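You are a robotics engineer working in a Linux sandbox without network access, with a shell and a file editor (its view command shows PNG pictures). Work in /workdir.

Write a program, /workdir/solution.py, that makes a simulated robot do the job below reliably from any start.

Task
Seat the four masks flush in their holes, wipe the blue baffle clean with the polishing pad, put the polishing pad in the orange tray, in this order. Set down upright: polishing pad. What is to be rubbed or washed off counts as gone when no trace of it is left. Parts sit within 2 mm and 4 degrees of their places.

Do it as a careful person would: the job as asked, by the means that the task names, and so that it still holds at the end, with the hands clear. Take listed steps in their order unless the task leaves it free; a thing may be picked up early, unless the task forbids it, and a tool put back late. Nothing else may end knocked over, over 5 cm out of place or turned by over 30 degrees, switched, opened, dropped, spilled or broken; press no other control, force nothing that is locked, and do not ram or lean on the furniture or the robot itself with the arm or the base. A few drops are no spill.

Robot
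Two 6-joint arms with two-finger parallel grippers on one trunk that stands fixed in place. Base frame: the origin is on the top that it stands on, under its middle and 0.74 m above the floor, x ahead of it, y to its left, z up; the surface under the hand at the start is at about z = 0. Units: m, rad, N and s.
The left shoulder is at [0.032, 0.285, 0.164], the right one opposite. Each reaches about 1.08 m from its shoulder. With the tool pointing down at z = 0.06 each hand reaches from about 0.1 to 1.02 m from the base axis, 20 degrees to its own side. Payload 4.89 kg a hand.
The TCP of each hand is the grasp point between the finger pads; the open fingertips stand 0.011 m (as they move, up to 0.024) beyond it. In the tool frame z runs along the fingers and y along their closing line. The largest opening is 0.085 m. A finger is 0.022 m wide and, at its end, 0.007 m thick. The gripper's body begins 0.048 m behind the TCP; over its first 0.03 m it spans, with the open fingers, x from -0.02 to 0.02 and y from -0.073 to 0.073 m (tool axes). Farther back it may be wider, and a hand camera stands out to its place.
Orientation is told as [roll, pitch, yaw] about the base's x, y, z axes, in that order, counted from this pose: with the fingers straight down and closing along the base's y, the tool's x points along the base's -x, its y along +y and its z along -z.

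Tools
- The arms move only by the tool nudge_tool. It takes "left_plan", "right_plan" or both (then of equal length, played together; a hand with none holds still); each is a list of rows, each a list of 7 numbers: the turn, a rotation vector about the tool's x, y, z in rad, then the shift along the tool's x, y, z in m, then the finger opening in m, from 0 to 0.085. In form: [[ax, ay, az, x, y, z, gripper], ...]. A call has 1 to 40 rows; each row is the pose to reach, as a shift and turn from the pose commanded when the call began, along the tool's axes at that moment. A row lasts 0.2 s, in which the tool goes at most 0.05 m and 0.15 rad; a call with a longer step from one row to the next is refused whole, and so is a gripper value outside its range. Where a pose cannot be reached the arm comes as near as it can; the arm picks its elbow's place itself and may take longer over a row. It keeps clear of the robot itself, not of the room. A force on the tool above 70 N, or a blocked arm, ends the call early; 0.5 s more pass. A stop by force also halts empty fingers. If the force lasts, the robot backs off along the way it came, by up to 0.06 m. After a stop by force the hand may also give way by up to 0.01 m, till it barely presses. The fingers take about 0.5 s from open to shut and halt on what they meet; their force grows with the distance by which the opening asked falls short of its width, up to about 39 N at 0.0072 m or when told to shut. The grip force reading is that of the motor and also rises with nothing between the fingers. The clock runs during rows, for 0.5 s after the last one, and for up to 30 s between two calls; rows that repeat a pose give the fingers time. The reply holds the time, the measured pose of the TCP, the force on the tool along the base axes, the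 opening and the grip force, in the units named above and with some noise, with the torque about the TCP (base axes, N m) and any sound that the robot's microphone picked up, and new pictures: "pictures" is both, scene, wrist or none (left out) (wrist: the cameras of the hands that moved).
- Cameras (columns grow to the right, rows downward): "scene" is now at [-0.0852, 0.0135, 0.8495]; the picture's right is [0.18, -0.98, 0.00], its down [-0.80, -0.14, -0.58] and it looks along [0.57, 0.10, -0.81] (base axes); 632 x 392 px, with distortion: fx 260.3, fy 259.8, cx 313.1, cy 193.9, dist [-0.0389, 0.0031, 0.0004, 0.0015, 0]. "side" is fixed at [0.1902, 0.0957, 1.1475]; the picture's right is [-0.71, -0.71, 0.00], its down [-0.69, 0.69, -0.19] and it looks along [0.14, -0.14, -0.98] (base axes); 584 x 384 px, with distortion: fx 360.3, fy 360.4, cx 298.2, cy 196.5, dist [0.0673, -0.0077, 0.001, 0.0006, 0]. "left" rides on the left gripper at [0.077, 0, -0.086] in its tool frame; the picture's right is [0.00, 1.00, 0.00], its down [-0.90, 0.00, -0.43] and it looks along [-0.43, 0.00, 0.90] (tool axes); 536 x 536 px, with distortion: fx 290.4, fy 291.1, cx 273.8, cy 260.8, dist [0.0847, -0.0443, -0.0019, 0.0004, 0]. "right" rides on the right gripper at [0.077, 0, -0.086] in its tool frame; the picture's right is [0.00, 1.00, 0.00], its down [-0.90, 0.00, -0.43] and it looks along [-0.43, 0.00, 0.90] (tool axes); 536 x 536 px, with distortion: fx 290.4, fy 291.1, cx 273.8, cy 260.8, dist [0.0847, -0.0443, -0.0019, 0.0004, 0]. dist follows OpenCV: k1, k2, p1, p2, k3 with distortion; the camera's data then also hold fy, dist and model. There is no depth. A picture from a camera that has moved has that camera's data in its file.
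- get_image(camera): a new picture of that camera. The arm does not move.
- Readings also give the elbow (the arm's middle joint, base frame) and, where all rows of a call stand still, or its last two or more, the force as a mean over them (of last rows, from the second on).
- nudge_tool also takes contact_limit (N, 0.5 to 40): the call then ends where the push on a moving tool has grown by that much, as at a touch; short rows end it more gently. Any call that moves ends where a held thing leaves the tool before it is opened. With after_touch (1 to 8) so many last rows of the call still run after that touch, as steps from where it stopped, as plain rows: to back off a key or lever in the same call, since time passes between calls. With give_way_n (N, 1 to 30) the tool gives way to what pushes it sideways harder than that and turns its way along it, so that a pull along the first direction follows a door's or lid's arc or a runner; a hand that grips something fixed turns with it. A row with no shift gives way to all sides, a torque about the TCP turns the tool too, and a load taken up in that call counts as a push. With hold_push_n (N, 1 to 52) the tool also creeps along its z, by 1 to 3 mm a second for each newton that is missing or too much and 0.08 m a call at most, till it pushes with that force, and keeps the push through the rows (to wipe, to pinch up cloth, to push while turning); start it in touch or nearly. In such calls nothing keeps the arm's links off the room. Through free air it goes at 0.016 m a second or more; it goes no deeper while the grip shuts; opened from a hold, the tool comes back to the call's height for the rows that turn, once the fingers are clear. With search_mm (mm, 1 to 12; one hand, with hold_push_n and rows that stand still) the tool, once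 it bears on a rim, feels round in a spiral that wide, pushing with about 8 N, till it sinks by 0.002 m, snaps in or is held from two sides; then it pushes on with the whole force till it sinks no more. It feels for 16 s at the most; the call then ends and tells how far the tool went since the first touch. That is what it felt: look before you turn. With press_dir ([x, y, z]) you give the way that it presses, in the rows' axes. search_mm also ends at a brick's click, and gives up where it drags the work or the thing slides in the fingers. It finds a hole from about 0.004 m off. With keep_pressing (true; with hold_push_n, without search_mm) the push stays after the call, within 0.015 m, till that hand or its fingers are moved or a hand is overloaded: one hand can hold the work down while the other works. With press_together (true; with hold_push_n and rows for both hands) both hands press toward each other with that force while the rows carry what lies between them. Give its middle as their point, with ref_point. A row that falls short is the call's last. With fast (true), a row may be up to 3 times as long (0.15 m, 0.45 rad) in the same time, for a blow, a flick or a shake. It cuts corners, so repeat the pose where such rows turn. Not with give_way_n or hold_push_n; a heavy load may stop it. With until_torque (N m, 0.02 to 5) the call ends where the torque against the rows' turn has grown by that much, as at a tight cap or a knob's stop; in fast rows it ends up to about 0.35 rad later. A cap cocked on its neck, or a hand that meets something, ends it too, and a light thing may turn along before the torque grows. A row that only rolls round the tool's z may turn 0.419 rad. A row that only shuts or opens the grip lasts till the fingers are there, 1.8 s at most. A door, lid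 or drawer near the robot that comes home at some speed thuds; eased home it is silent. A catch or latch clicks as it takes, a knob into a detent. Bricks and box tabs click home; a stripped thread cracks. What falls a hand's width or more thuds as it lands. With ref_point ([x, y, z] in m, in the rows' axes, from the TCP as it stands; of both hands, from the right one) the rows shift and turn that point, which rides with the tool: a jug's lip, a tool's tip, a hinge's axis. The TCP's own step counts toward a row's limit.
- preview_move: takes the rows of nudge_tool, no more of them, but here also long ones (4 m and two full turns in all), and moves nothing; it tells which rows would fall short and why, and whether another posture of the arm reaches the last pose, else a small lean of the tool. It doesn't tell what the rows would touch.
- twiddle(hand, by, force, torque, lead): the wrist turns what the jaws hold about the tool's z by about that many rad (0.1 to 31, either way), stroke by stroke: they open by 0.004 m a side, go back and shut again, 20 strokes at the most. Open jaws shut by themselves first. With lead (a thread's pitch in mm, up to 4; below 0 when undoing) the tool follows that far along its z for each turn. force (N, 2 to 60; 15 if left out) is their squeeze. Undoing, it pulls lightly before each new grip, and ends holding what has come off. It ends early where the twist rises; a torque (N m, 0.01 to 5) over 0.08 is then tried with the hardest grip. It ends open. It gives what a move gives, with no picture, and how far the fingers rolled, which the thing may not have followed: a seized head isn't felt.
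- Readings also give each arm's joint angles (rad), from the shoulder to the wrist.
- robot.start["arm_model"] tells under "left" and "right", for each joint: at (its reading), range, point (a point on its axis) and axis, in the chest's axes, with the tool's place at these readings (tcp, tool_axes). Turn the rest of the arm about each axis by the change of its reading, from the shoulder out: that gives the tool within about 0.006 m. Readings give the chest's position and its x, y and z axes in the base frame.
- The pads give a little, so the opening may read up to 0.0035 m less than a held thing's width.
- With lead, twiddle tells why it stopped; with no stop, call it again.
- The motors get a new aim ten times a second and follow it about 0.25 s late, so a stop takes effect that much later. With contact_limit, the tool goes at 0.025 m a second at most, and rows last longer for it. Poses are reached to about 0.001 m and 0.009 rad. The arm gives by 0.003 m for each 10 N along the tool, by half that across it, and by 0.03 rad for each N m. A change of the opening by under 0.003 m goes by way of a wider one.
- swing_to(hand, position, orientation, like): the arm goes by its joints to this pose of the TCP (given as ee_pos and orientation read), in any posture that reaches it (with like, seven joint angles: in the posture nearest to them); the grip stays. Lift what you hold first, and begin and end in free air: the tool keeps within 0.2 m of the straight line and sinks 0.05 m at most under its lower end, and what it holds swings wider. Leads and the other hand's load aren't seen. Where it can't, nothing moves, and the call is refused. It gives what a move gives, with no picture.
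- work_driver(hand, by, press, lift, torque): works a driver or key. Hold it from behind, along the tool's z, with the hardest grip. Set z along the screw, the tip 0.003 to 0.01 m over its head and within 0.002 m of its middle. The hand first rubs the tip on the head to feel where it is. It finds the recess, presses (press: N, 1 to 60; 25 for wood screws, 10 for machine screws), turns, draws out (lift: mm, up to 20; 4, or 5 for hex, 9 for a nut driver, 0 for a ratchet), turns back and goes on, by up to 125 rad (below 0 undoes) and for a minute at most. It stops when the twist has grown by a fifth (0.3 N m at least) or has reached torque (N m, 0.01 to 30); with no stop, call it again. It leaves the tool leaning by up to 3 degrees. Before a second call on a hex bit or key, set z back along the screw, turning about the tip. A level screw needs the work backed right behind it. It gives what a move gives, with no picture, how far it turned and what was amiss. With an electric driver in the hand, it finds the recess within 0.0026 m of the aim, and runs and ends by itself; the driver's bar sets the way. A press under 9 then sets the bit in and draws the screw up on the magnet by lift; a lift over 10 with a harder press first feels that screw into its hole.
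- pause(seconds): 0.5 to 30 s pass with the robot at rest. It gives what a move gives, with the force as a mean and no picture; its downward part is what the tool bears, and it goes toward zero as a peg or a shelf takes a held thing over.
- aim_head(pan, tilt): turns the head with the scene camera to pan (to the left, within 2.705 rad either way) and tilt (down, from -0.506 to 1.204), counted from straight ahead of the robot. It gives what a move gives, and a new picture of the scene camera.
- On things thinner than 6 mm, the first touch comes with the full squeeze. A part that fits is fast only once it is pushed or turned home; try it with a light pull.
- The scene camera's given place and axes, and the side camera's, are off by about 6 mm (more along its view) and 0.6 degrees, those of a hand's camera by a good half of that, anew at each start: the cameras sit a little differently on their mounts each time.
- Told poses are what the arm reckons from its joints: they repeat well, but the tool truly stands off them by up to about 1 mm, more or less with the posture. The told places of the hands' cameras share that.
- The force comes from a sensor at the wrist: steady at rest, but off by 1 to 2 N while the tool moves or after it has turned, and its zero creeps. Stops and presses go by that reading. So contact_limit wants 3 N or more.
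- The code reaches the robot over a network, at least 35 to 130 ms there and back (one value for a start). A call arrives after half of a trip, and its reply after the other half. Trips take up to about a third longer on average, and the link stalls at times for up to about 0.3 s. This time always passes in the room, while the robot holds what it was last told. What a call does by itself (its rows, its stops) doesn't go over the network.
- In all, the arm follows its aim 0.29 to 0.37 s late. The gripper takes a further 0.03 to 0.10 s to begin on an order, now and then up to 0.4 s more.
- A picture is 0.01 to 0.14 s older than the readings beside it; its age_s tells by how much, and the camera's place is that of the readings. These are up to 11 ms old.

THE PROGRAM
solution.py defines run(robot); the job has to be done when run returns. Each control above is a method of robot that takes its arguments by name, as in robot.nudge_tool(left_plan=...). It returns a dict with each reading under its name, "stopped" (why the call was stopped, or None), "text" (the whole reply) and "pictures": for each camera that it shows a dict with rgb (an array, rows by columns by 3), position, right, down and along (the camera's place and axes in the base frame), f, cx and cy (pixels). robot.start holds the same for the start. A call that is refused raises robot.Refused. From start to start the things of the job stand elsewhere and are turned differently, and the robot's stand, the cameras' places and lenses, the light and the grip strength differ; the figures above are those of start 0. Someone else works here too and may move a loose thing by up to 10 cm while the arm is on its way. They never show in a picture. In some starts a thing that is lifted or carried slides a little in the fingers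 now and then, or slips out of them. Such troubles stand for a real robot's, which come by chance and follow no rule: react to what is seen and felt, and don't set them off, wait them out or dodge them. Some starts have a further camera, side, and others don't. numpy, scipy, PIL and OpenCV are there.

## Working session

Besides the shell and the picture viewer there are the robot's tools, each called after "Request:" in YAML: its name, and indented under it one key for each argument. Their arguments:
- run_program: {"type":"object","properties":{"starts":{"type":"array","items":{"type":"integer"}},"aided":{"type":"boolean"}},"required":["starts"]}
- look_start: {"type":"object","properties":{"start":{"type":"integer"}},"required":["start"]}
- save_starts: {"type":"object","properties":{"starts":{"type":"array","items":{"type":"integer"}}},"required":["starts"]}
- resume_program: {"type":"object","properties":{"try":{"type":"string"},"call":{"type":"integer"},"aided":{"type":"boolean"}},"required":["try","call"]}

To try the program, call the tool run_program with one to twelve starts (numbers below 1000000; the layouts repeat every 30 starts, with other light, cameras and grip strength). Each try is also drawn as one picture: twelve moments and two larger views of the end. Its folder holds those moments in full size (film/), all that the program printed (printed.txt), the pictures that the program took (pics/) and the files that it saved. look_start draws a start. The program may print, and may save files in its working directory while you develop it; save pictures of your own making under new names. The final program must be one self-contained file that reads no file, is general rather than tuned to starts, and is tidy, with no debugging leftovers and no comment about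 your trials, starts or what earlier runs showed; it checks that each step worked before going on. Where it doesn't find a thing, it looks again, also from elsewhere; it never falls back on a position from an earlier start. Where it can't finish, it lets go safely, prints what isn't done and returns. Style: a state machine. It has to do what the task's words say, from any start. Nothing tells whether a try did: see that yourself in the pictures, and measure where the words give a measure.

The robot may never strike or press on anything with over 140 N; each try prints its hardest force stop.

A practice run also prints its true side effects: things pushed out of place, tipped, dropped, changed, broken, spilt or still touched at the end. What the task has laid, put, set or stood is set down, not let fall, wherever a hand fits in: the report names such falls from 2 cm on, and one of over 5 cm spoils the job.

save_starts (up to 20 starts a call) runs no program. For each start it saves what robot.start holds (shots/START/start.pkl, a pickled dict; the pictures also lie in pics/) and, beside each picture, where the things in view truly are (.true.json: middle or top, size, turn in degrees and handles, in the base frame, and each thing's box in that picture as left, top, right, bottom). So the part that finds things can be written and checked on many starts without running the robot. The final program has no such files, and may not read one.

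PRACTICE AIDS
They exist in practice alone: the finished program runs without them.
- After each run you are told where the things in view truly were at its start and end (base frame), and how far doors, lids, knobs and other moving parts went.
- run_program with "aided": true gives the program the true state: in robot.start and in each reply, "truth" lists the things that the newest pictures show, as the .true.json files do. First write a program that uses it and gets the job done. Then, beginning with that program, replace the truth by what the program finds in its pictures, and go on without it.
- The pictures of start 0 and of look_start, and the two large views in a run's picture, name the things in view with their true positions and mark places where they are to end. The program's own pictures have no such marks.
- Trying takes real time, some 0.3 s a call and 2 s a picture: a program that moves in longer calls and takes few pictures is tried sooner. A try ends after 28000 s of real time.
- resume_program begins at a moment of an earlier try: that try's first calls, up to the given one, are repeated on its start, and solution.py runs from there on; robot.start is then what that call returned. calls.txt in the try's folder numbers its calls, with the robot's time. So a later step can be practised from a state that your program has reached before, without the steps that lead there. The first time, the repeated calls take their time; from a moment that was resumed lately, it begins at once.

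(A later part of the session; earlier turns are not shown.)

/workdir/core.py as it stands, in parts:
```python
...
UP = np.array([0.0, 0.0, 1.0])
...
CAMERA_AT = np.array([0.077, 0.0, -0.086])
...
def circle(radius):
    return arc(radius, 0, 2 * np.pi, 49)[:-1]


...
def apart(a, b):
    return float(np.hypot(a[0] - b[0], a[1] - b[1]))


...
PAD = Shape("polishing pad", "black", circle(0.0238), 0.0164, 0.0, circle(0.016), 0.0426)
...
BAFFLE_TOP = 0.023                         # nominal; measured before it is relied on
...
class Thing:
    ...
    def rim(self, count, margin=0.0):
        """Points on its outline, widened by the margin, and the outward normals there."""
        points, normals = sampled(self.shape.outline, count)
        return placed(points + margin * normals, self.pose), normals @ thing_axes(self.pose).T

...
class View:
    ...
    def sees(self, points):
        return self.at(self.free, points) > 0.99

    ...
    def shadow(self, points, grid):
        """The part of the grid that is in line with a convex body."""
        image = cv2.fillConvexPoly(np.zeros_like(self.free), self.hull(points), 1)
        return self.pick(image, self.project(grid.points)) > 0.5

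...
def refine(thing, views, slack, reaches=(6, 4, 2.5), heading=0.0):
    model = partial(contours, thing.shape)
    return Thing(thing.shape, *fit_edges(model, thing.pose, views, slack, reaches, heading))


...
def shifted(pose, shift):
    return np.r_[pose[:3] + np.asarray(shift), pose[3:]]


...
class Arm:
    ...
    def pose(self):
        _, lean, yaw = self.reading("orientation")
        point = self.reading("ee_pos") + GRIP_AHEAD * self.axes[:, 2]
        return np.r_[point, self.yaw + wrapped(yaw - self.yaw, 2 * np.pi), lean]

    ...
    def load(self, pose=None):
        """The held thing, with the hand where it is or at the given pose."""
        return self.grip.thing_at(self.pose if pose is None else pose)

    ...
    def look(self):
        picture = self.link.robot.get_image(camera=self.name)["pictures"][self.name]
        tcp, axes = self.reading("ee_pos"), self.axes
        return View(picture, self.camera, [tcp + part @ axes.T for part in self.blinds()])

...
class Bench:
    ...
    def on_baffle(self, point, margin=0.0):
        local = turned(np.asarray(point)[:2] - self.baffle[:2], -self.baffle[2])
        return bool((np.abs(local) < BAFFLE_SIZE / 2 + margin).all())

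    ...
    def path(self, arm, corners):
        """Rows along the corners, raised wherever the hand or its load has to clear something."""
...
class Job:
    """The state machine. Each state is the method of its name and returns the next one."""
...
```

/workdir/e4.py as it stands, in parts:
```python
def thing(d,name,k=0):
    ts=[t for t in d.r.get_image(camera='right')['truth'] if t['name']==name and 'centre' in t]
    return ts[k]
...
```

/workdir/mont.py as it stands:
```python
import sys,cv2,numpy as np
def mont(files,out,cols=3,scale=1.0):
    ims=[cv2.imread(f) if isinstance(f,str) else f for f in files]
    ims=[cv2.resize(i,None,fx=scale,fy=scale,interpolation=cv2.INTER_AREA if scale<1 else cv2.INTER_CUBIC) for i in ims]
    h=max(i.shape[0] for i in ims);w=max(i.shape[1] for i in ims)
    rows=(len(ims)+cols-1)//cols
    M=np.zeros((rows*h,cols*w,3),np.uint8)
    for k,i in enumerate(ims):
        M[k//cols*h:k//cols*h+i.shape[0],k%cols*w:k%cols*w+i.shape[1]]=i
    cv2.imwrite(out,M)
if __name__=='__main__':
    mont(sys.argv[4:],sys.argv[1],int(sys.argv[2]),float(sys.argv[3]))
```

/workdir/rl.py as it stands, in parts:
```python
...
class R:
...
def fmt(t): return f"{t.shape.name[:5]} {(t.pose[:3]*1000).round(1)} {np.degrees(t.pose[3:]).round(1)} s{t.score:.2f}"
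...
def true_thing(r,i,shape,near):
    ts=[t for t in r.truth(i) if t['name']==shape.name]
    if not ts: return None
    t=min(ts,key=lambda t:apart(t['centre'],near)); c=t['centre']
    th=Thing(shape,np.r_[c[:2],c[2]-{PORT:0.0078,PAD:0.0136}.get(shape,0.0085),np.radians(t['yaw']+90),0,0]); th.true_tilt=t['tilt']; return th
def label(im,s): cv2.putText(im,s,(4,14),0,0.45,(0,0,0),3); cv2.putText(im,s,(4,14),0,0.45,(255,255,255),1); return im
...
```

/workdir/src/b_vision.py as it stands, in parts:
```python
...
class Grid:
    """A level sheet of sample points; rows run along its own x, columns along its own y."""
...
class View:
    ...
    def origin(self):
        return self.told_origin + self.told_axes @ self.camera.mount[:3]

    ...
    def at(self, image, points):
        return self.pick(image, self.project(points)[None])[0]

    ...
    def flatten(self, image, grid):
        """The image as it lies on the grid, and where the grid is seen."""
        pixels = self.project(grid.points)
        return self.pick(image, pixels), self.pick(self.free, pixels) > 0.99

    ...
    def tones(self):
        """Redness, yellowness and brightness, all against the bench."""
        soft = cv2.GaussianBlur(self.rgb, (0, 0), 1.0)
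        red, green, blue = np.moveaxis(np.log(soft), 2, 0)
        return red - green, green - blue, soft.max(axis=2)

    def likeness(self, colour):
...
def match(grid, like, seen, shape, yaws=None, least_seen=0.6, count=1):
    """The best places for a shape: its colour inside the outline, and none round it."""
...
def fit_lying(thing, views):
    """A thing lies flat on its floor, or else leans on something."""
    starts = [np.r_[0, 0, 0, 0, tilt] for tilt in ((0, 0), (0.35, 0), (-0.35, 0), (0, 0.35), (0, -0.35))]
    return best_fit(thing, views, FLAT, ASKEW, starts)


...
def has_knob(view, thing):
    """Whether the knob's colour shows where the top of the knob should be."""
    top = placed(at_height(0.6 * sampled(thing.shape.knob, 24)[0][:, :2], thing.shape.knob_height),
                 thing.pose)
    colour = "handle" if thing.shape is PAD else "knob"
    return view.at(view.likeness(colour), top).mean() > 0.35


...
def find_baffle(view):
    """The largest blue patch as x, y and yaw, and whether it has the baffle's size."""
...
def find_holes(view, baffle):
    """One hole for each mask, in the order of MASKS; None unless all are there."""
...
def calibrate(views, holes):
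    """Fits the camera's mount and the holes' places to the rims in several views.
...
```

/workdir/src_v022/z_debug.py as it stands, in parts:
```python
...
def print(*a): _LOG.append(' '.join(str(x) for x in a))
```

Request:
run_program:
  starts: [107,108,109,110,111,112,113,114,115,116,117,118]
  aided: false

```text
start 107: the program ran to its end; ended at 413 s after 191 calls; force stops 0; side effects: none; picture: runs/022_start107/film.png
truly, at the start (base frame, m): woofer mask middle [0.254, 0.35, 0.014], turned -99.0 degrees; woofer mask middle [0.499, 0.335, 0.014], turned -73.0 degrees; tweeter mask middle [0.24, -0.255, 0.014], turned -55.0 degrees; port mask middle [0.128, -0.224, 0.013], turned -125.0 degrees; polishing pad middle [0.355, -0.264, 0.03], turned -86.0 degrees; blue baffle middle [0.302, 0.035, 0.014], turned -90.0 degrees; orange tray top [0.365, -0.37, 0.004], turned -90.0 degrees; leaflet middle [0.579, -0.046, 0.133], turned -82.0 degrees; notebook middle [0.6, -0.435, 0.007], turned -6.0 degrees; orange tray middle [0.365, -0.37, 0.009], turned -90.0 degrees
truly, at the end (base frame, m): woofer mask middle [0.33, -0.048, 0.031], turned -103.0 degrees; woofer mask middle [0.33, 0.162, 0.031], turned -74.0 degrees; tweeter mask middle [0.33, 0.057, 0.031], turned -90.0 degrees; port mask middle [0.33, -0.14, 0.03], turned -90.0 degrees; polishing pad middle [0.362, -0.371, 0.034], turned -116.0 degrees; blue baffle middle [0.302, 0.035, 0.014], turned -90.0 degrees; orange tray top [0.365, -0.37, 0.004], turned -90.0 degrees; orange tray middle [0.365, -0.37, 0.009], turned -90.0 degrees; pen pot middle [0.61, 0.535, 0.049], turned -90.0 degrees; notebook middle [0.6, -0.435, 0.007], turned -6.0 degrees
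Done: masks seated, baffle clean, pad upright in the tray.

start 108: the program ran to its end; ended at 406 s after 177 calls; force stops 0; side effects: none; picture: runs/022_start108/film.png
truly, at the start (base frame, m): woofer mask middle [0.204, 0.363, 0.014], turned -70.0 degrees; woofer mask middle [0.394, 0.367, 0.014], turned -114.0 degrees; tweeter mask middle [0.24, -0.255, 0.014], turned -55.0 degrees; port mask middle [0.139, -0.275, 0.013], turned -90.0 degrees; polishing pad middle [0.418, -0.253, 0.03], turned -85.0 degrees; blue baffle middle [0.302, 0.035, 0.014], turned -90.0 degrees; orange tray top [0.365, -0.37, 0.004], turned -90.0 degrees; leaflet middle [0.559, -0.009, 0.133], turned -90.0 degrees; orange tray middle [0.365, -0.37, 0.009], turned -90.0 degrees; notebook middle [0.6, -0.435, 0.007], turned -6.0 degrees
truly, at the end (base frame, m): woofer mask middle [0.33, -0.048, 0.031], turned -70.0 degrees; woofer mask middle [0.33, 0.162, 0.031], turned -114.0 degrees; tweeter mask middle [0.331, 0.057, 0.031], turned -90.0 degrees; port mask middle [0.331, -0.14, 0.03], turned -90.0 degrees; polishing pad middle [0.364, -0.369, 0.034], turned -114.0 degrees; blue baffle middle [0.302, 0.035, 0.014], turned -90.0 degrees; orange tray top [0.365, -0.37, 0.004], turned -90.0 degrees; orange tray middle [0.365, -0.37, 0.009], turned -90.0 degrees; pen pot middle [0.61, 0.535, 0.049], turned -90.0 degrees; notebook middle [0.6, -0.435, 0.007], turned -6.0 degrees
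Done: masks seated, baffle clean, pad upright in the tray.

start 109: the program ran to its end; ended at 456 s after 198 calls; force stops 0; side effects: none; picture: runs/022_start109/film.png
truly, at the start (base frame, m): woofer mask middle [0.234, 0.389, 0.014], turned -124.0 degrees; woofer mask middle [0.455, 0.379, 0.014], turned -78.0 degrees; tweeter mask middle [0.251, -0.255, 0.014], turned -59.0 degrees; port mask middle [0.156, -0.266, 0.013], turned -148.0 degrees; polishing pad middle [0.414, -0.268, 0.03], turned -94.0 degrees; blue baffle middle [0.302, 0.035, 0.014], turned -90.0 degrees; orange tray top [0.365, -0.37, 0.004], turned -90.0 degrees; leaflet middle [0.607, -0.083, 0.133], turned -92.0 degrees; pen pot middle [0.61, 0.535, 0.049], turned -90.0 degrees; notebook middle [0.6, -0.435, 0.007], turned -6.0 degrees; orange tray middle [0.365, -0.37, 0.009], turned -90.0 degrees
truly, at the end (base frame, m): woofer mask middle [0.33, -0.048, 0.031], turned -126.0 degrees; woofer mask middle [0.33, 0.162, 0.031], turned -78.0 degrees; tweeter mask middle [0.33, 0.057, 0.031], turned -90.0 degrees; port mask middle [0.33, -0.14, 0.03], turned -90.0 degrees; polishing pad middle [0.363, -0.371, 0.034], turned -125.0 degrees; blue baffle middle [0.302, 0.035, 0.014], turned -90.0 degrees; orange tray top [0.365, -0.37, 0.004], turned -90.0 degrees; orange tray middle [0.365, -0.37, 0.009], turned -90.0 degrees; pen pot middle [0.61, 0.535, 0.049], turned -90.0 degrees; notebook middle [0.6, -0.435, 0.007], turned -6.0 degrees
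grip: the fingers did not shut on the woofer mask
Done: masks seated, baffle clean, pad upright in the tray.

start 110: the program ran to its end; ended at 407 s after 187 calls; force stops 0; side effects: none; picture: runs/022_start110/film.png
truly, at the start (base frame, m): woofer mask middle [0.19, 0.34, 0.014], turned -88.0 degrees; woofer mask middle [0.376, 0.35, 0.014], turned -91.0 degrees; tweeter mask middle [0.223, -0.271, 0.014], turned -80.0 degrees; port mask middle [0.214, -0.371, 0.013], turned -92.0 degrees; polishing pad middle [0.38, -0.263, 0.03], turned -78.0 degrees; blue baffle middle [0.302, 0.035, 0.014], turned -90.0 degrees; orange tray top [0.365, -0.37, 0.004], turned -90.0 degrees; leaflet middle [0.593, -0.004, 0.133], turned -96.0 degrees; notebook middle [0.6, -0.435, 0.007], turned -6.0 degrees; orange tray middle [0.365, -0.37, 0.009], turned -90.0 degrees
truly, at the end (base frame, m): woofer mask middle [0.329, -0.048, 0.031], turned -88.0 degrees; woofer mask middle [0.33, 0.161, 0.031], turned -91.0 degrees; tweeter mask middle [0.33, 0.057, 0.031], turned -90.0 degrees; port mask middle [0.329, -0.141, 0.03], turned -90.0 degrees; polishing pad middle [0.364, -0.37, 0.034], turned -123.0 degrees; blue baffle middle [0.302, 0.035, 0.014], turned -90.0 degrees; orange tray top [0.365, -0.37, 0.004], turned -90.0 degrees; orange tray middle [0.365, -0.37, 0.009], turned -90.0 degrees; pen pot middle [0.61, 0.535, 0.049], turned -90.0 degrees; notebook middle [0.6, -0.435, 0.007], turned -6.0 degrees
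the port mask bears on the rim; feeling for the hole
Done: masks seated, baffle clean, pad upright in the tray.

start 111: the program ran to its end; ended at 412 s after 183 calls; force stops 0; side effects: none; picture: runs/022_start111/film.png
truly, at the start (base frame, m): woofer mask middle [0.203, 0.357, 0.014], turned -90.0 degrees; woofer mask middle [0.35, 0.402, 0.014], turned -85.0 degrees; tweeter mask middle [0.186, -0.254, 0.014], turned -65.0 degrees; port mask middle [0.229, -0.376, 0.013], turned -105.0 degrees; polishing pad middle [0.386, -0.251, 0.03], turned -120.0 degrees; blue baffle middle [0.302, 0.035, 0.014], turned -90.0 degrees; orange tray top [0.365, -0.37, 0.004], turned -90.0 degrees; leaflet middle [0.538, 0.041, 0.133], turned -90.0 degrees; notebook middle [0.6, -0.435, 0.007], turned -6.0 degrees; pen pot middle [0.61, 0.535, 0.049], turned -90.0 degrees; orange tray middle [0.365, -0.37, 0.009], turned -90.0 degrees
truly, at the end (base frame, m): woofer mask middle [0.331, -0.048, 0.031], turned -89.0 degrees; woofer mask middle [0.33, 0.162, 0.031], turned -85.0 degrees; tweeter mask middle [0.33, 0.057, 0.031], turned -90.0 degrees; port mask middle [0.33, -0.141, 0.03], turned -90.0 degrees; polishing pad middle [0.364, -0.367, 0.034], turned -165.0 degrees; blue baffle middle [0.302, 0.035, 0.014], turned -90.0 degrees; orange tray top [0.365, -0.37, 0.004], turned -90.0 degrees; orange tray middle [0.365, -0.37, 0.009], turned -90.0 degrees; pen pot middle [0.61, 0.535, 0.049], turned -90.0 degrees; notebook middle [0.6, -0.435, 0.007], turned -6.0 degrees
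Done: masks seated, baffle clean, pad upright in the tray.

start 112: the program ran to its end; ended at 474 s after 225 calls; force stops 0; side effects: none; picture: runs/022_start112/film.png
truly, at the start (base frame, m): woofer mask middle [0.21, 0.385, 0.014], turned -74.0 degrees; woofer mask middle [0.394, 0.366, 0.014], turned -80.0 degrees; tweeter mask middle [0.231, -0.258, 0.014], turned -53.0 degrees; port mask middle [0.239, -0.359, 0.013], turned -114.0 degrees; polishing pad middle [0.393, -0.253, 0.03], turned -97.0 degrees; blue baffle middle [0.302, 0.035, 0.014], turned -90.0 degrees; orange tray top [0.365, -0.37, 0.004], turned -90.0 degrees; leaflet middle [0.569, 0.046, 0.133], turned -86.0 degrees; notebook middle [0.6, -0.435, 0.007], turned -6.0 degrees; orange tray middle [0.365, -0.37, 0.009], turned -90.0 degrees
truly, at the end (base frame, m): woofer mask middle [0.331, -0.048, 0.031], turned -75.0 degrees; woofer mask middle [0.33, 0.161, 0.031], turned -80.0 degrees; tweeter mask middle [0.33, 0.057, 0.031], turned -90.0 degrees; port mask middle [0.331, -0.14, 0.03], turned -90.0 degrees; polishing pad middle [0.363, -0.369, 0.034], turned -136.0 degrees; blue baffle middle [0.302, 0.035, 0.014], turned -90.0 degrees; orange tray top [0.365, -0.37, 0.004], turned -90.0 degrees; orange tray middle [0.365, -0.37, 0.009], turned -90.0 degrees; pen pot middle [0.61, 0.535, 0.049], turned -90.0 degrees; notebook middle [0.6, -0.435, 0.007], turned -6.0 degrees
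carry: the woofer mask met something on its way
carry: the woofer mask has left the fingers
Done: masks seated, baffle clean, pad upright in the tray.

start 113: the program ran to its end; ended at 574 s after 299 calls; force stops 0; side effects: none; picture: runs/022_start113/film.png
truly, at the start (base frame, m): woofer mask middle [0.222, 0.376, 0.014], turned -114.0 degrees; woofer mask middle [0.393, 0.374, 0.014], turned -82.0 degrees; tweeter mask middle [0.219, -0.261, 0.014], turned -59.0 degrees; port mask middle [0.185, -0.372, 0.013], turned -95.0 degrees; polishing pad middle [0.397, -0.246, 0.03], turned -90.0 degrees; blue baffle middle [0.302, 0.035, 0.014], turned -90.0 degrees; orange tray top [0.365, -0.37, 0.004], turned -90.0 degrees; leaflet middle [0.596, 0.082, 0.133], turned -89.0 degrees; orange tray middle [0.365, -0.37, 0.009], turned -90.0 degrees; notebook middle [0.6, -0.435, 0.007], turned -6.0 degrees; pen pot middle [0.61, 0.535, 0.049], turned -90.0 degrees
truly, at the end (base frame, m): woofer mask middle [0.33, -0.048, 0.031], turned -114.0 degrees; woofer mask middle [0.331, 0.161, 0.031], turned -75.0 degrees; tweeter mask middle [0.329, 0.057, 0.031], turned -90.0 degrees; port mask middle [0.33, -0.14, 0.03], turned -91.0 degrees; polishing pad middle [0.257, -0.218, 0.03], turned -106.0 degrees; blue baffle middle [0.302, 0.035, 0.014], turned -90.0 degrees; orange tray top [0.365, -0.37, 0.004], turned -90.0 degrees; orange tray middle [0.365, -0.37, 0.009], turned -90.0 degrees; pen pot middle [0.61, 0.535, 0.049], turned -90.0 degrees; notebook middle [0.6, -0.435, 0.007], turned -6.0 degrees
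the woofer mask is not where it was seen; looking again
carry: the woofer mask has left the fingers
the woofer mask has slid in the fingers
the tweeter mask bears on the rim; feeling for the hole
wipe: the polishing pad met something on its way
wipe: the polishing pad met something on its way
the polishing pad is not where it was seen; looking again
wipe: the polishing pad met something on its way
put_back: the polishing pad has left the fingers
wipe: the polishing pad has left the fingers
the polishing pad is not where it was seen; looking again
the polishing pad is not where it was seen; looking again
the polishing pad is not where it was seen; looking again
the polishing pad is not where it was seen; looking again
the polishing pad is not where it was seen; looking again
the polishing pad is not where it was seen; looking again
the polishing pad is not where it was seen; looking again
Not done: the baffle is not wiped clean; the pad is not upright in the tray

start 114: the program ran to its end; ended at 444 s after 201 calls; force stops 0; side effects: none; picture: runs/022_start114/film.png
truly, at the start (base frame, m): woofer mask middle [0.202, 0.363, 0.014], turned -101.0 degrees; woofer mask middle [0.399, 0.398, 0.014], turned -88.0 degrees; tweeter mask middle [0.24, -0.255, 0.014], turned -55.0 degrees; port mask middle [0.102, -0.246, 0.013], turned -112.0 degrees; polishing pad middle [0.417, -0.247, 0.03], turned -68.0 degrees; blue baffle middle [0.302, 0.035, 0.014], turned -90.0 degrees; orange tray top [0.365, -0.37, 0.004], turned -90.0 degrees; leaflet middle [0.579, 0.058, 0.133], turned -92.0 degrees; orange tray middle [0.365, -0.37, 0.009], turned -90.0 degrees; notebook middle [0.6, -0.435, 0.007], turned -6.0 degrees; pen pot middle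 [0.61, 0.535, 0.049], turned -90.0 degrees
truly, at the end (base frame, m): woofer mask middle [0.33, -0.049, 0.031], turned -98.0 degrees; woofer mask middle [0.33, 0.162, 0.031], turned -85.0 degrees; tweeter mask middle [0.331, 0.057, 0.031], turned -90.0 degrees; port mask middle [0.33, -0.14, 0.03], turned -91.0 degrees; polishing pad middle [0.364, -0.37, 0.034], turned -108.0 degrees; blue baffle middle [0.302, 0.035, 0.014], turned -90.0 degrees; orange tray top [0.365, -0.37, 0.004], turned -90.0 degrees; orange tray middle [0.365, -0.37, 0.009], turned -90.0 degrees; pen pot middle [0.61, 0.535, 0.049], turned -90.0 degrees; notebook middle [0.6, -0.435, 0.007], turned -6.0 degrees
carry: the woofer mask has left the fingers
Done: masks seated, baffle clean, pad upright in the tray.

start 115: the program ran to its end; ended at 439 s after 195 calls; force stops 0; side effects: none; picture: runs/022_start115/film.png
truly, at the start (base frame, m): woofer mask middle [0.188, 0.359, 0.014], turned -82.0 degrees; woofer mask middle [0.527, 0.32, 0.014], turned -79.0 degrees; tweeter mask middle [0.197, -0.259, 0.014], turned -61.0 degrees; port mask middle [0.231, -0.378, 0.013], turned -110.0 degrees; polishing pad middle [0.378, -0.253, 0.03], turned -88.0 degrees; blue baffle middle [0.302, 0.035, 0.014], turned -90.0 degrees; orange tray top [0.365, -0.37, 0.004], turned -90.0 degrees; leaflet middle [0.562, 0.02, 0.133], turned -89.0 degrees; notebook middle [0.6, -0.435, 0.007], turned -6.0 degrees; orange tray middle [0.365, -0.37, 0.009], turned -90.0 degrees
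truly, at the end (base frame, m): woofer mask middle [0.33, -0.048, 0.031], turned -82.0 degrees; woofer mask middle [0.33, 0.162, 0.031], turned -108.0 degrees; tweeter mask middle [0.33, 0.057, 0.031], turned -90.0 degrees; port mask middle [0.33, -0.14, 0.03], turned -90.0 degrees; polishing pad middle [0.365, -0.369, 0.034], turned -133.0 degrees; blue baffle middle [0.302, 0.035, 0.014], turned -90.0 degrees; orange tray top [0.365, -0.37, 0.004], turned -90.0 degrees; orange tray middle [0.365, -0.37, 0.009], turned -90.0 degrees; pen pot middle [0.61, 0.535, 0.049], turned -90.0 degrees; notebook middle [0.6, -0.435, 0.007], turned -6.0 degrees
grip: the fingers did not shut on the tweeter mask
Done: masks seated, baffle clean, pad upright in the tray.

start 116: the program ran to its end; ended at 425 s after 177 calls; force stops 0; side effects: none; picture: runs/022_start116/film.png
truly, at the start (base frame, m): woofer mask middle [0.221, 0.358, 0.014], turned -62.0 degrees; woofer mask middle [0.486, 0.35, 0.014], turned -113.0 degrees; tweeter mask middle [0.204, -0.254, 0.014], turned -61.0 degrees; port mask middle [0.182, -0.363, 0.013], turned -97.0 degrees; polishing pad middle [0.43, -0.232, 0.03], turned -83.0 degrees; blue baffle middle [0.302, 0.035, 0.014], turned -90.0 degrees; orange tray top [0.365, -0.37, 0.004], turned -90.0 degrees; leaflet middle [0.599, 0.025, 0.133], turned -89.0 degrees; notebook middle [0.6, -0.435, 0.007], turned -6.0 degrees; orange tray middle [0.365, -0.37, 0.009], turned -90.0 degrees
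truly, at the end (base frame, m): woofer mask middle [0.33, -0.048, 0.031], turned -62.0 degrees; woofer mask middle [0.331, 0.162, 0.031], turned -112.0 degrees; tweeter mask middle [0.331, 0.057, 0.031], turned -90.0 degrees; port mask middle [0.331, -0.14, 0.03], turned -90.0 degrees; polishing pad middle [0.365, -0.368, 0.034], turned -82.0 degrees; blue baffle middle [0.302, 0.035, 0.014], turned -90.0 degrees; orange tray top [0.365, -0.37, 0.004], turned -90.0 degrees; orange tray middle [0.365, -0.37, 0.009], turned -90.0 degrees; pen pot middle [0.61, 0.535, 0.049], turned -90.0 degrees; notebook middle [0.6, -0.435, 0.007], turned -6.0 degrees
Done: masks seated, baffle clean, pad upright in the tray.

start 117: the program ran to its end; ended at 535 s after 230 calls; force stops 0; side effects: none; picture: runs/022_start117/film.png
truly, at the start (base frame, m): woofer mask middle [0.201, 0.346, 0.014], turned -67.0 degrees; woofer mask middle [0.453, 0.382, 0.014], turned -113.0 degrees; tweeter mask middle [0.213, -0.255, 0.014], turned -52.0 degrees; port mask middle [0.333, -0.254, 0.013], turned -113.0 degrees; polishing pad middle [0.448, -0.229, 0.03], turned -87.0 degrees; blue baffle middle [0.302, 0.035, 0.014], turned -90.0 degrees; orange tray top [0.365, -0.37, 0.004], turned -90.0 degrees; leaflet middle [0.578, 0.037, 0.133], turned -83.0 degrees; notebook middle [0.6, -0.435, 0.007], turned -6.0 degrees; orange tray middle [0.365, -0.37, 0.009], turned -90.0 degrees
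truly, at the end (base frame, m): woofer mask middle [0.329, -0.048, 0.031], turned -73.0 degrees; woofer mask middle [0.329, 0.161, 0.031], turned -101.0 degrees; tweeter mask middle [0.33, 0.057, 0.031], turned -90.0 degrees; port mask middle [0.329, -0.141, 0.03], turned -91.0 degrees; polishing pad middle [0.362, -0.37, 0.034], turned -115.0 degrees; blue baffle middle [0.302, 0.035, 0.014], turned -90.0 degrees; orange tray top [0.365, -0.37, 0.004], turned -90.0 degrees; orange tray middle [0.365, -0.37, 0.009], turned -90.0 degrees; notebook middle [0.6, -0.435, 0.007], turned -6.0 degrees
the woofer mask has slid in the fingers
the woofer mask bears on the rim; feeling for the hole
carry: the woofer mask has left the fingers
the woofer mask bears on the rim; feeling for the hole
the port mask bears on the rim; feeling for the hole
wipe: the polishing pad has left the fingers
Done: masks seated, baffle clean, pad upright in the tray.

start 118: the program ran to its end; ended at 457 s after 199 calls; force stops 0; side effects: none; picture: runs/022_start118/film.png
truly, at the start (base frame, m): woofer mask middle [0.243, 0.363, 0.014], turned -79.0 degrees; woofer mask middle [0.46, 0.38, 0.014], turned -105.0 degrees; tweeter mask middle [0.239, -0.271, 0.014], turned -82.0 degrees; port mask middle [0.206, -0.38, 0.013], turned -113.0 degrees; polishing pad middle [0.382, -0.267, 0.03], turned -86.0 degrees; blue baffle middle [0.302, 0.035, 0.014], turned -90.0 degrees; orange tray top [0.365, -0.37, 0.004], turned -90.0 degrees; leaflet middle [0.573, -0.085, 0.133], turned -85.0 degrees; notebook middle [0.6, -0.435, 0.007], turned -6.0 degrees; orange tray middle [0.365, -0.37, 0.009], turned -90.0 degrees
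truly, at the end (base frame, m): woofer mask middle [0.331, -0.048, 0.031], turned -73.0 degrees; woofer mask middle [0.33, 0.162, 0.031], turned -105.0 degrees; tweeter mask middle [0.331, 0.057, 0.031], turned -90.0 degrees; port mask middle [0.329, -0.14, 0.03], turned -90.0 degrees; polishing pad middle [0.364, -0.369, 0.034], turned -102.0 degrees; blue baffle middle [0.302, 0.035, 0.014], turned -90.0 degrees; orange tray top [0.365, -0.37, 0.004], turned -90.0 degrees; orange tray middle [0.365, -0.37, 0.009], turned -90.0 degrees; pen pot middle [0.61, 0.535, 0.049], turned -90.0 degrees; notebook middle [0.6, -0.435, 0.007], turned -6.0 degrees; leaflet middle [0.573, -0.085, 0.133], turned -85.0 degrees
grip: the fingers did not shut on the woofer mask
Done: masks seated, baffle clean, pad upright in the tray.
```

```bash
cd /workdir/runs/022_start113 && ls; ls pics | grep png | tr '\n' ' ' | cut -c1-100; echo; sed -n '165,170p' calls.txt | cut -c1-250; cat pics/$(ls pics | grep json | tail -1) | tr -d ' \n' | cut -c1-500; echo; python3 - <<'E'
import glob,json,os
for f in sorted(glob.glob('pics/*.json'))[-46:]:
    p=json.load(open(f)); print(os.path.basename(f)[:3],[round(x,3) for x in p['position']],end=' | ')
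E
```

```text
calls.txt
film
film.png
pics
printed.txt
solution.py
000_left.png 000_right.png 000_scene.png 000_side.png 007_right.png 010_right.png 012_right.png 015_

165 341.0 s get_image
166 342.8 s nudge_tool
167 345.5 s nudge_tool
168 347.0 s nudge_tool
169 348.7 s nudge_tool
170 348.8 s get_image
{"position":[0.2588,-0.2194,0.3745],"right":[-0.0007,1.0,0.0025],"down":[0.9566,-0.0001,0.2913],"along":[0.2912,0.0027,-0.9566],"f":290.4,"cx":273.8,"cy":260.8,"fy":291.1,"dist":[0.0847,-0.0443,-0.0019,0.0004,0],"model":"radial","age_s":0.032}

192 [0.287, -0.14, 0.198] | 194 [0.4, -0.247, 0.298] | 198 [0.322, -0.245, 0.202] | 203 [0.322, -0.247, 0.152] | 206 [0.183, -0.201, 0.171] | 215 [0.304, 0.034, 0.373] | 217 [0.4, -0.246, 0.297] | 220 [0.323, -0.246, 0.203] | 225 [0.321, -0.246, 0.154] | 228 [0.183, -0.2, 0.174] | 236 [0.306, 0.035, 0.393] | 239 [0.405, -0.248, 0.296] | 242 [0.351, -0.302, 0.203] | 244 [0.406, -0.247, 0.376] | 246 [0.364, -0.247, 0.294] | 249 [0.331, -0.267, 0.203] | 254 [0.329, -0.268, 0.154] | 257 [0.183, -0.201, 0.172] | 265 [0.408, -0.248, 0.329] | 267 [0.306, 0.035, 0.353] | 270 [0.35, -0.243, 0.294] | 273 [0.317, -0.262, 0.203] | 278 [0.316, -0.263, 0.154] | 284 [0.261, -0.203, 0.329] | 287 [0.305, 0.034, 0.372] | 289 [0.315, -0.211, 0.3] | 292 [0.182, -0.219, 0.202] | 294 [0.26, -0.219, 0.376] | 296 [0.314, -0.218, 0.291] | 299 [0.184, -0.238, 0.202] | 301 [0.259, -0.219, 0.377] | 303 [0.259, -0.218, 0.297] | 306 [0.204, -0.273, 0.201] | 309 [0.259, -0.217, 0.376] | 311 [0.258, -0.218, 0.296] | 314 [0.204, -0.273, 0.203] | 316 [0.259, -0.217, 0.376] | 318 [0.258, -0.218, 0.296] | 321 [0.203, -0.273, 0.202] | 323 [0.26, -0.217, 0.377] | 325 [0.259, -0.218, 0.297] | 328 [0.205, -0.273, 0.202] | 330 [0.259, -0.219, 0.377] | 333 [0.315, -0.219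, 0.291] | 336 [0.203, -0.272, 0.201] | 338 [0.259, -0.219, 0.374] | 
```

```bash
cd /workdir && python3 - <<'E'
import cv2,numpy as np
from rl import label
ims=[label(cv2.resize(cv2.imread(f'runs/022_start113/pics/{n}_right.png'),(390,390),interpolation=cv2.INTER_AREA),str(n)) for n in (203,206,225,228,242,257,292,306)]
cv2.imwrite('v/a.png',np.vstack([np.hstack(ims[:4]),np.hstack(ims[4:])]))
E
```

```text
(no output)
```

View /workdir/v/a.png

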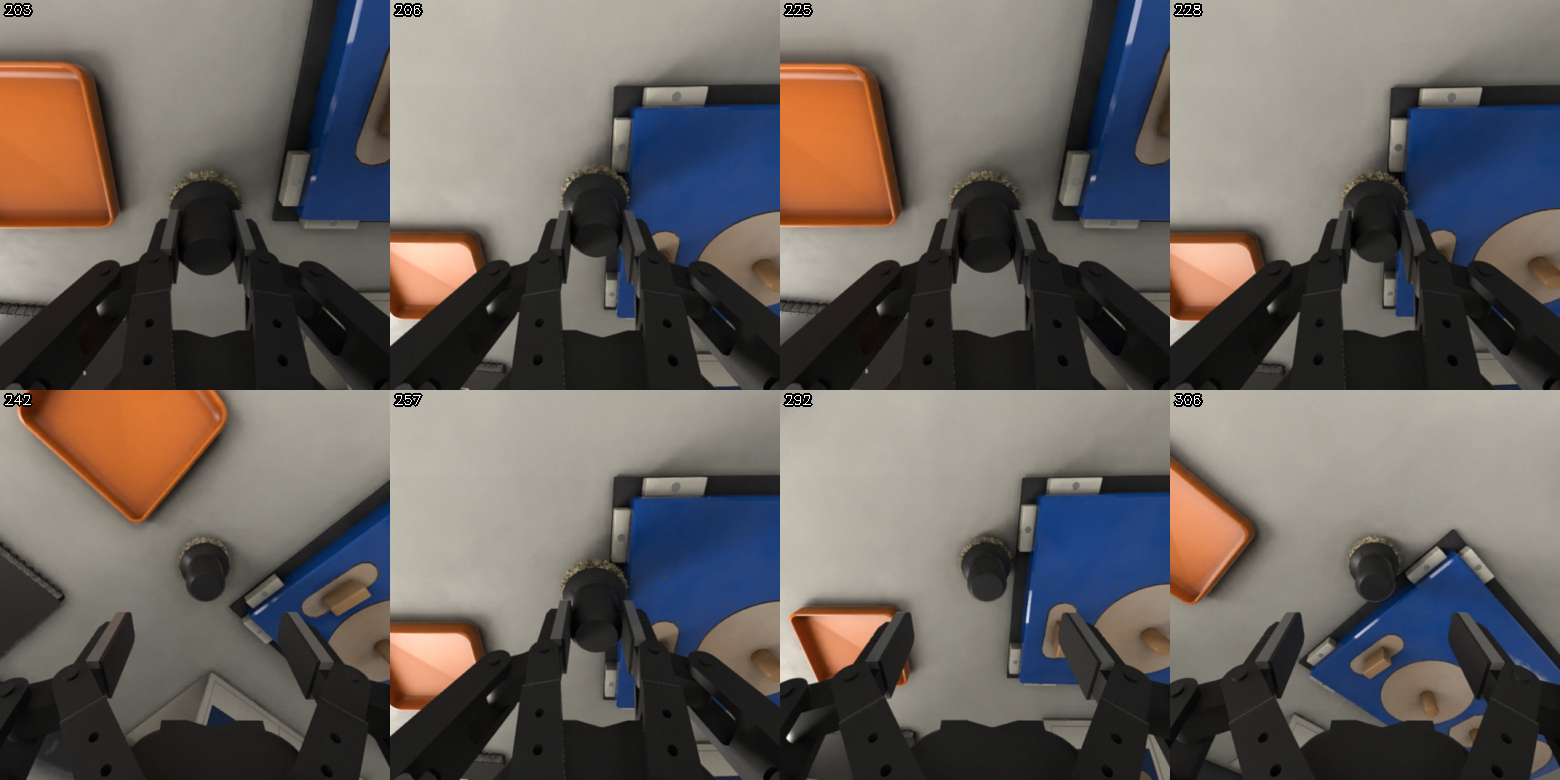

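```bash
cd /workdir && cat > fin.py <<'E'
"""loader for runs of the final build (no meta.pkl)"""
from rl import *
CAM=np.array([[0,1,0],[-0.9016,0,-0.4326],[-0.4326,0,0.9016]]).T
_p=R.start['pictures']['right']; _A=Rotation.from_euler('xyz',R.start['right_orientation']).as_matrix()*[-1,1,-1]
CAM=_A.T@np.c_[_p['right'],_p['down'],_p['along']]
class Fin:
    def __init__(s,d,arms=('right',)):
        s.d=d if os.path.isdir(d) else '/workdir/runs/'+d; s.job=Job(R())
        s.files={int(os.path.basename(f)[:3]):f for f in sorted(glob.glob(s.d+'/pics/*.png')) if '/000' not in f}
        for name in arms:
            ns=[n for n,f in s.files.items() if name in os.path.basename(f)]
            if name=='right':
                v=s.view(ns.pop(0)); s.job.bench.baffle=find_baffle(v)[0]; s.job.holes=find_holes(v,s.job.bench.baffle)
            vs=[s.view(n) for n in ns[:5]]; s.job.holes=s.job.arm.holes=calibrate(vs,s.job.holes)[0]
    def view(s,n,width=0.085):
        f=s.files[n]; p=json.load(open(f[:-3]+'json')); p['rgb']=cv2.imread(f)[...,::-1]; job=s.job
        arm=job.arm=[a for a in job.arms if a.name in os.path.basename(f)][0]
        A=np.c_[p['right'],p['down'],p['along']]@CAM.T
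        job.link.readings={arm.name+'_ee_pos':p['position']-A@CAMERA_AT,arm.name+'_orientation':Rotation.from_matrix(A*[-1,1,-1]).as_euler('xyz'),arm.name+'_width':width}
        job.link.robot.cur=p; return arm.look()
E
cat > t23.py <<'E'
from fin import *
r=Fin('022_start113'); j=r.job
for k in range(4): j.filled[k]=j.holes[k]
for n in (198,242,249,289,292,294,299,306):
    v=r.view(n); h=v.origin[2]; g=Grid(v.origin,min(1.1*h,.4),PAD.thickness,.002 if h>.2 else .0012)
    like,seen=v.flatten(v.likeness('black'),g); ms=match(g,like,seen,PAD,count=3)
    t=ms[0]; f=fit_lying(t,[v])
    print(n,fmt(t),'|',fmt(f),has_knob(v,f),'bright ring',np.percentile(v.at(v.tones[2],t.rim(32,.012)[0]),[25,50,75]).round(2),'in',np.median(v.at(v.tones[2],t.rim(32,-.01)[0])).round(2),[round(m.score,2) for m in ms[1:]])
E
python3 t23.py
```

```text
198 polis [ 396.  -242.4   16.4] [0. 0. 0.] s0.64 | polis [ 398.8 -245.4   16.8] [-0.2 -0.   0. ] s0.81 True bright ring [0.64 0.74 0.92] in 0.24 [np.float64(0.25), np.float64(0.23)]
242 polis [ 413.2 -235.5   16.4] [0. 0. 0.] s0.60 | polis [ 416.8 -235.2    8.5] [-1.5 21.5  0.4] s0.40 True bright ring [0.57 0.65 0.74] in 0.24 [np.float64(0.39), np.float64(0.23)]
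249 polis [ 401.7 -244.3   16.4] [0. 0. 0.] s0.63 | polis [ 404.4 -247.2   18.7] [ 0.8  0.1 -0.5] s0.81 True bright ring [0.64 0.73 0.88] in 0.25 [np.float64(0.3), np.float64(0.24)]
289 polis [ 257.4 -215.7   16.4] [0. 0. 0.] s0.61 | polis [ 257.9 -218.3   16.3] [-0.  0. -0.] s0.91 True bright ring [0.64 0.97 1.1 ] in 0.35 [np.float64(0.22), np.float64(0.14)]
292 polis [ 247.5 -204.8   16.4] [0. 0. 0.] s0.42 | polis [ 249.2 -201.4   16.4] [-0.  0. -0.] s0.17 True bright ring [0.4  0.78 0.91] in 0.22 [np.float64(0.31), np.float64(0.26)]
294 polis [ 255.9 -215.1   16.4] [0. 0. 0.] s0.63 | polis [ 258.4 -217.7   16.4] [ 0. -0. -0.] s0.82 True bright ring [0.64 0.87 1.01] in 0.29 [np.float64(0.48), np.float64(0.47)]
299 polis [ 273.8 -205.3   16.4] [0. 0. 0.] s0.44 | polis [ 274.3 -205.9   16.4] [0. 0. 0.] s0.15 True bright ring [0.26 0.6  0.81] in 0.26 [np.float64(0.31), np.float64(0.25)]
306 polis [ 250.5 -210.4   16.4] [0. 0. 0.] s0.51 | polis [ 248.9 -213.8   18. ] [-1.4  2.9 -3.4] s0.26 True bright ring [0.43 0.75 0.9 ] in 0.26 [np.float64(0.23), np.float64(0.23)]
```

```bash
cd /workdir && cat > t24.py <<'E'
from fin import *
import core
from multiprocessing import Pool
def multi(thing,views):
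    return max((refine(Thing(thing.shape,shifted(thing.pose,[*o,0])),views,core.FLAT) for o in [(0,0),*circle(0.009)[::8],*circle(0.018)[::4]]),key=lambda f:f.score)
def one(d):
    r=Run(d); out=[]
    for i,m in enumerate(r.meta):
        if m['state'] not in('locate','approach','recover','survey','check_stow','stand_up') or m['arm']!='right' or m['grip']: continue
        v=r.view(i); j=r.job; T=true_thing(r,i,PAD,[0,0]); cands=[]
        vis=T is not None and T.true_tilt<10 and v.sees(np.vstack([T.rim(16,.004)[0],T.pose[:3]+.045*UP])).all()
        for floor in (0,BAFFLE_TOP):
            h=v.origin[2]-floor; g=Grid(v.origin,min(1.1*h,.4),floor+PAD.thickness,.002 if h>.2 else .0012)
            like,seen=v.flatten(v.likeness('black'),g)
            for k,hole in enumerate(j.holes):
                if k not in j.filled: like=like*~v.shadow(hole.rim(32,.002)[0],g)
            for t in match(g,like,seen,PAD,count=3):
                if t.score>0.33 and j.bench.on_baffle(t.pose,.02 if floor else -.02)==bool(floor):
                    f=fit_lying(t,[v]); f2=f if f.score>0.56 else multi(t,[v])
                    e=lambda x: apart(x.pose,T.pose) if T else 9
                    cands.append((t.score,e(t),f.score*has_knob(v,f),e(f),f2.score*has_knob(v,f2),e(f2)))
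        out.append((d[5:],i,m['state'],vis,T.true_tilt if T else -1,cands))
    return out
t0=time.time()
res=sum(Pool(2).map(one,sorted(glob.glob('runs/0[12][0189]_start*'))[-40:]),[]); pickle.dump(res,open('v/pad.pkl','wb')); print(len(res),time.time()-t0)
E
python3 t24.py; cat > t25.py <<'E'
import pickle,numpy as np
res=pickle.load(open('v/pad.pkl','rb'))
vis=[r for r in res if r[3]]; print(len(vis))
for th in (.45,.4,.33):
  for k,fs in ((2,.56),(4,.56),(4,.65)):
    miss=[r[:3] for r in vis if not any(c[0]>th and c[k]>fs and c[k+1]<.007 for c in r[5])]
    fp=[(r[:3],r[4],round(c[k],2),round(c[k+1],3)) for r in res for c in r[5] if c[0]>th and c[k]>fs and c[k+1]>.012]
    print(th,k,fs,'miss',len(miss),'fp',len(fp),[(f[0][0],f[0][1],f[1],float(f[2]),f[3]) for f in fp[:5]])
E
python3 t25.py
```

```text
400 85.78430032730103
263
0.45 2 0.56 miss 2 fp 1 [('020_start54', 37, 0, 0.61, 0.016)]
0.45 4 0.56 miss 0 fp 1 [('020_start54', 37, 0, 0.61, 0.016)]
0.45 4 0.65 miss 0 fp 0 []
0.4 2 0.56 miss 2 fp 1 [('020_start54', 37, 0, 0.61, 0.016)]
0.4 4 0.56 miss 0 fp 1 [('020_start54', 37, 0, 0.61, 0.016)]
0.4 4 0.65 miss 0 fp 0 []
0.33 2 0.56 miss 1 fp 2 [('020_start54', 37, 0, 0.61, 0.016), ('020_start58', 45, 0, 0.57, 0.174)]
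0.33 4 0.56 miss 0 fp 2 [('020_start54', 37, 0, 0.61, 0.016), ('020_start58', 45, 0, 0.57, 0.174)]
0.33 4 0.65 miss 0 fp 0 []
```

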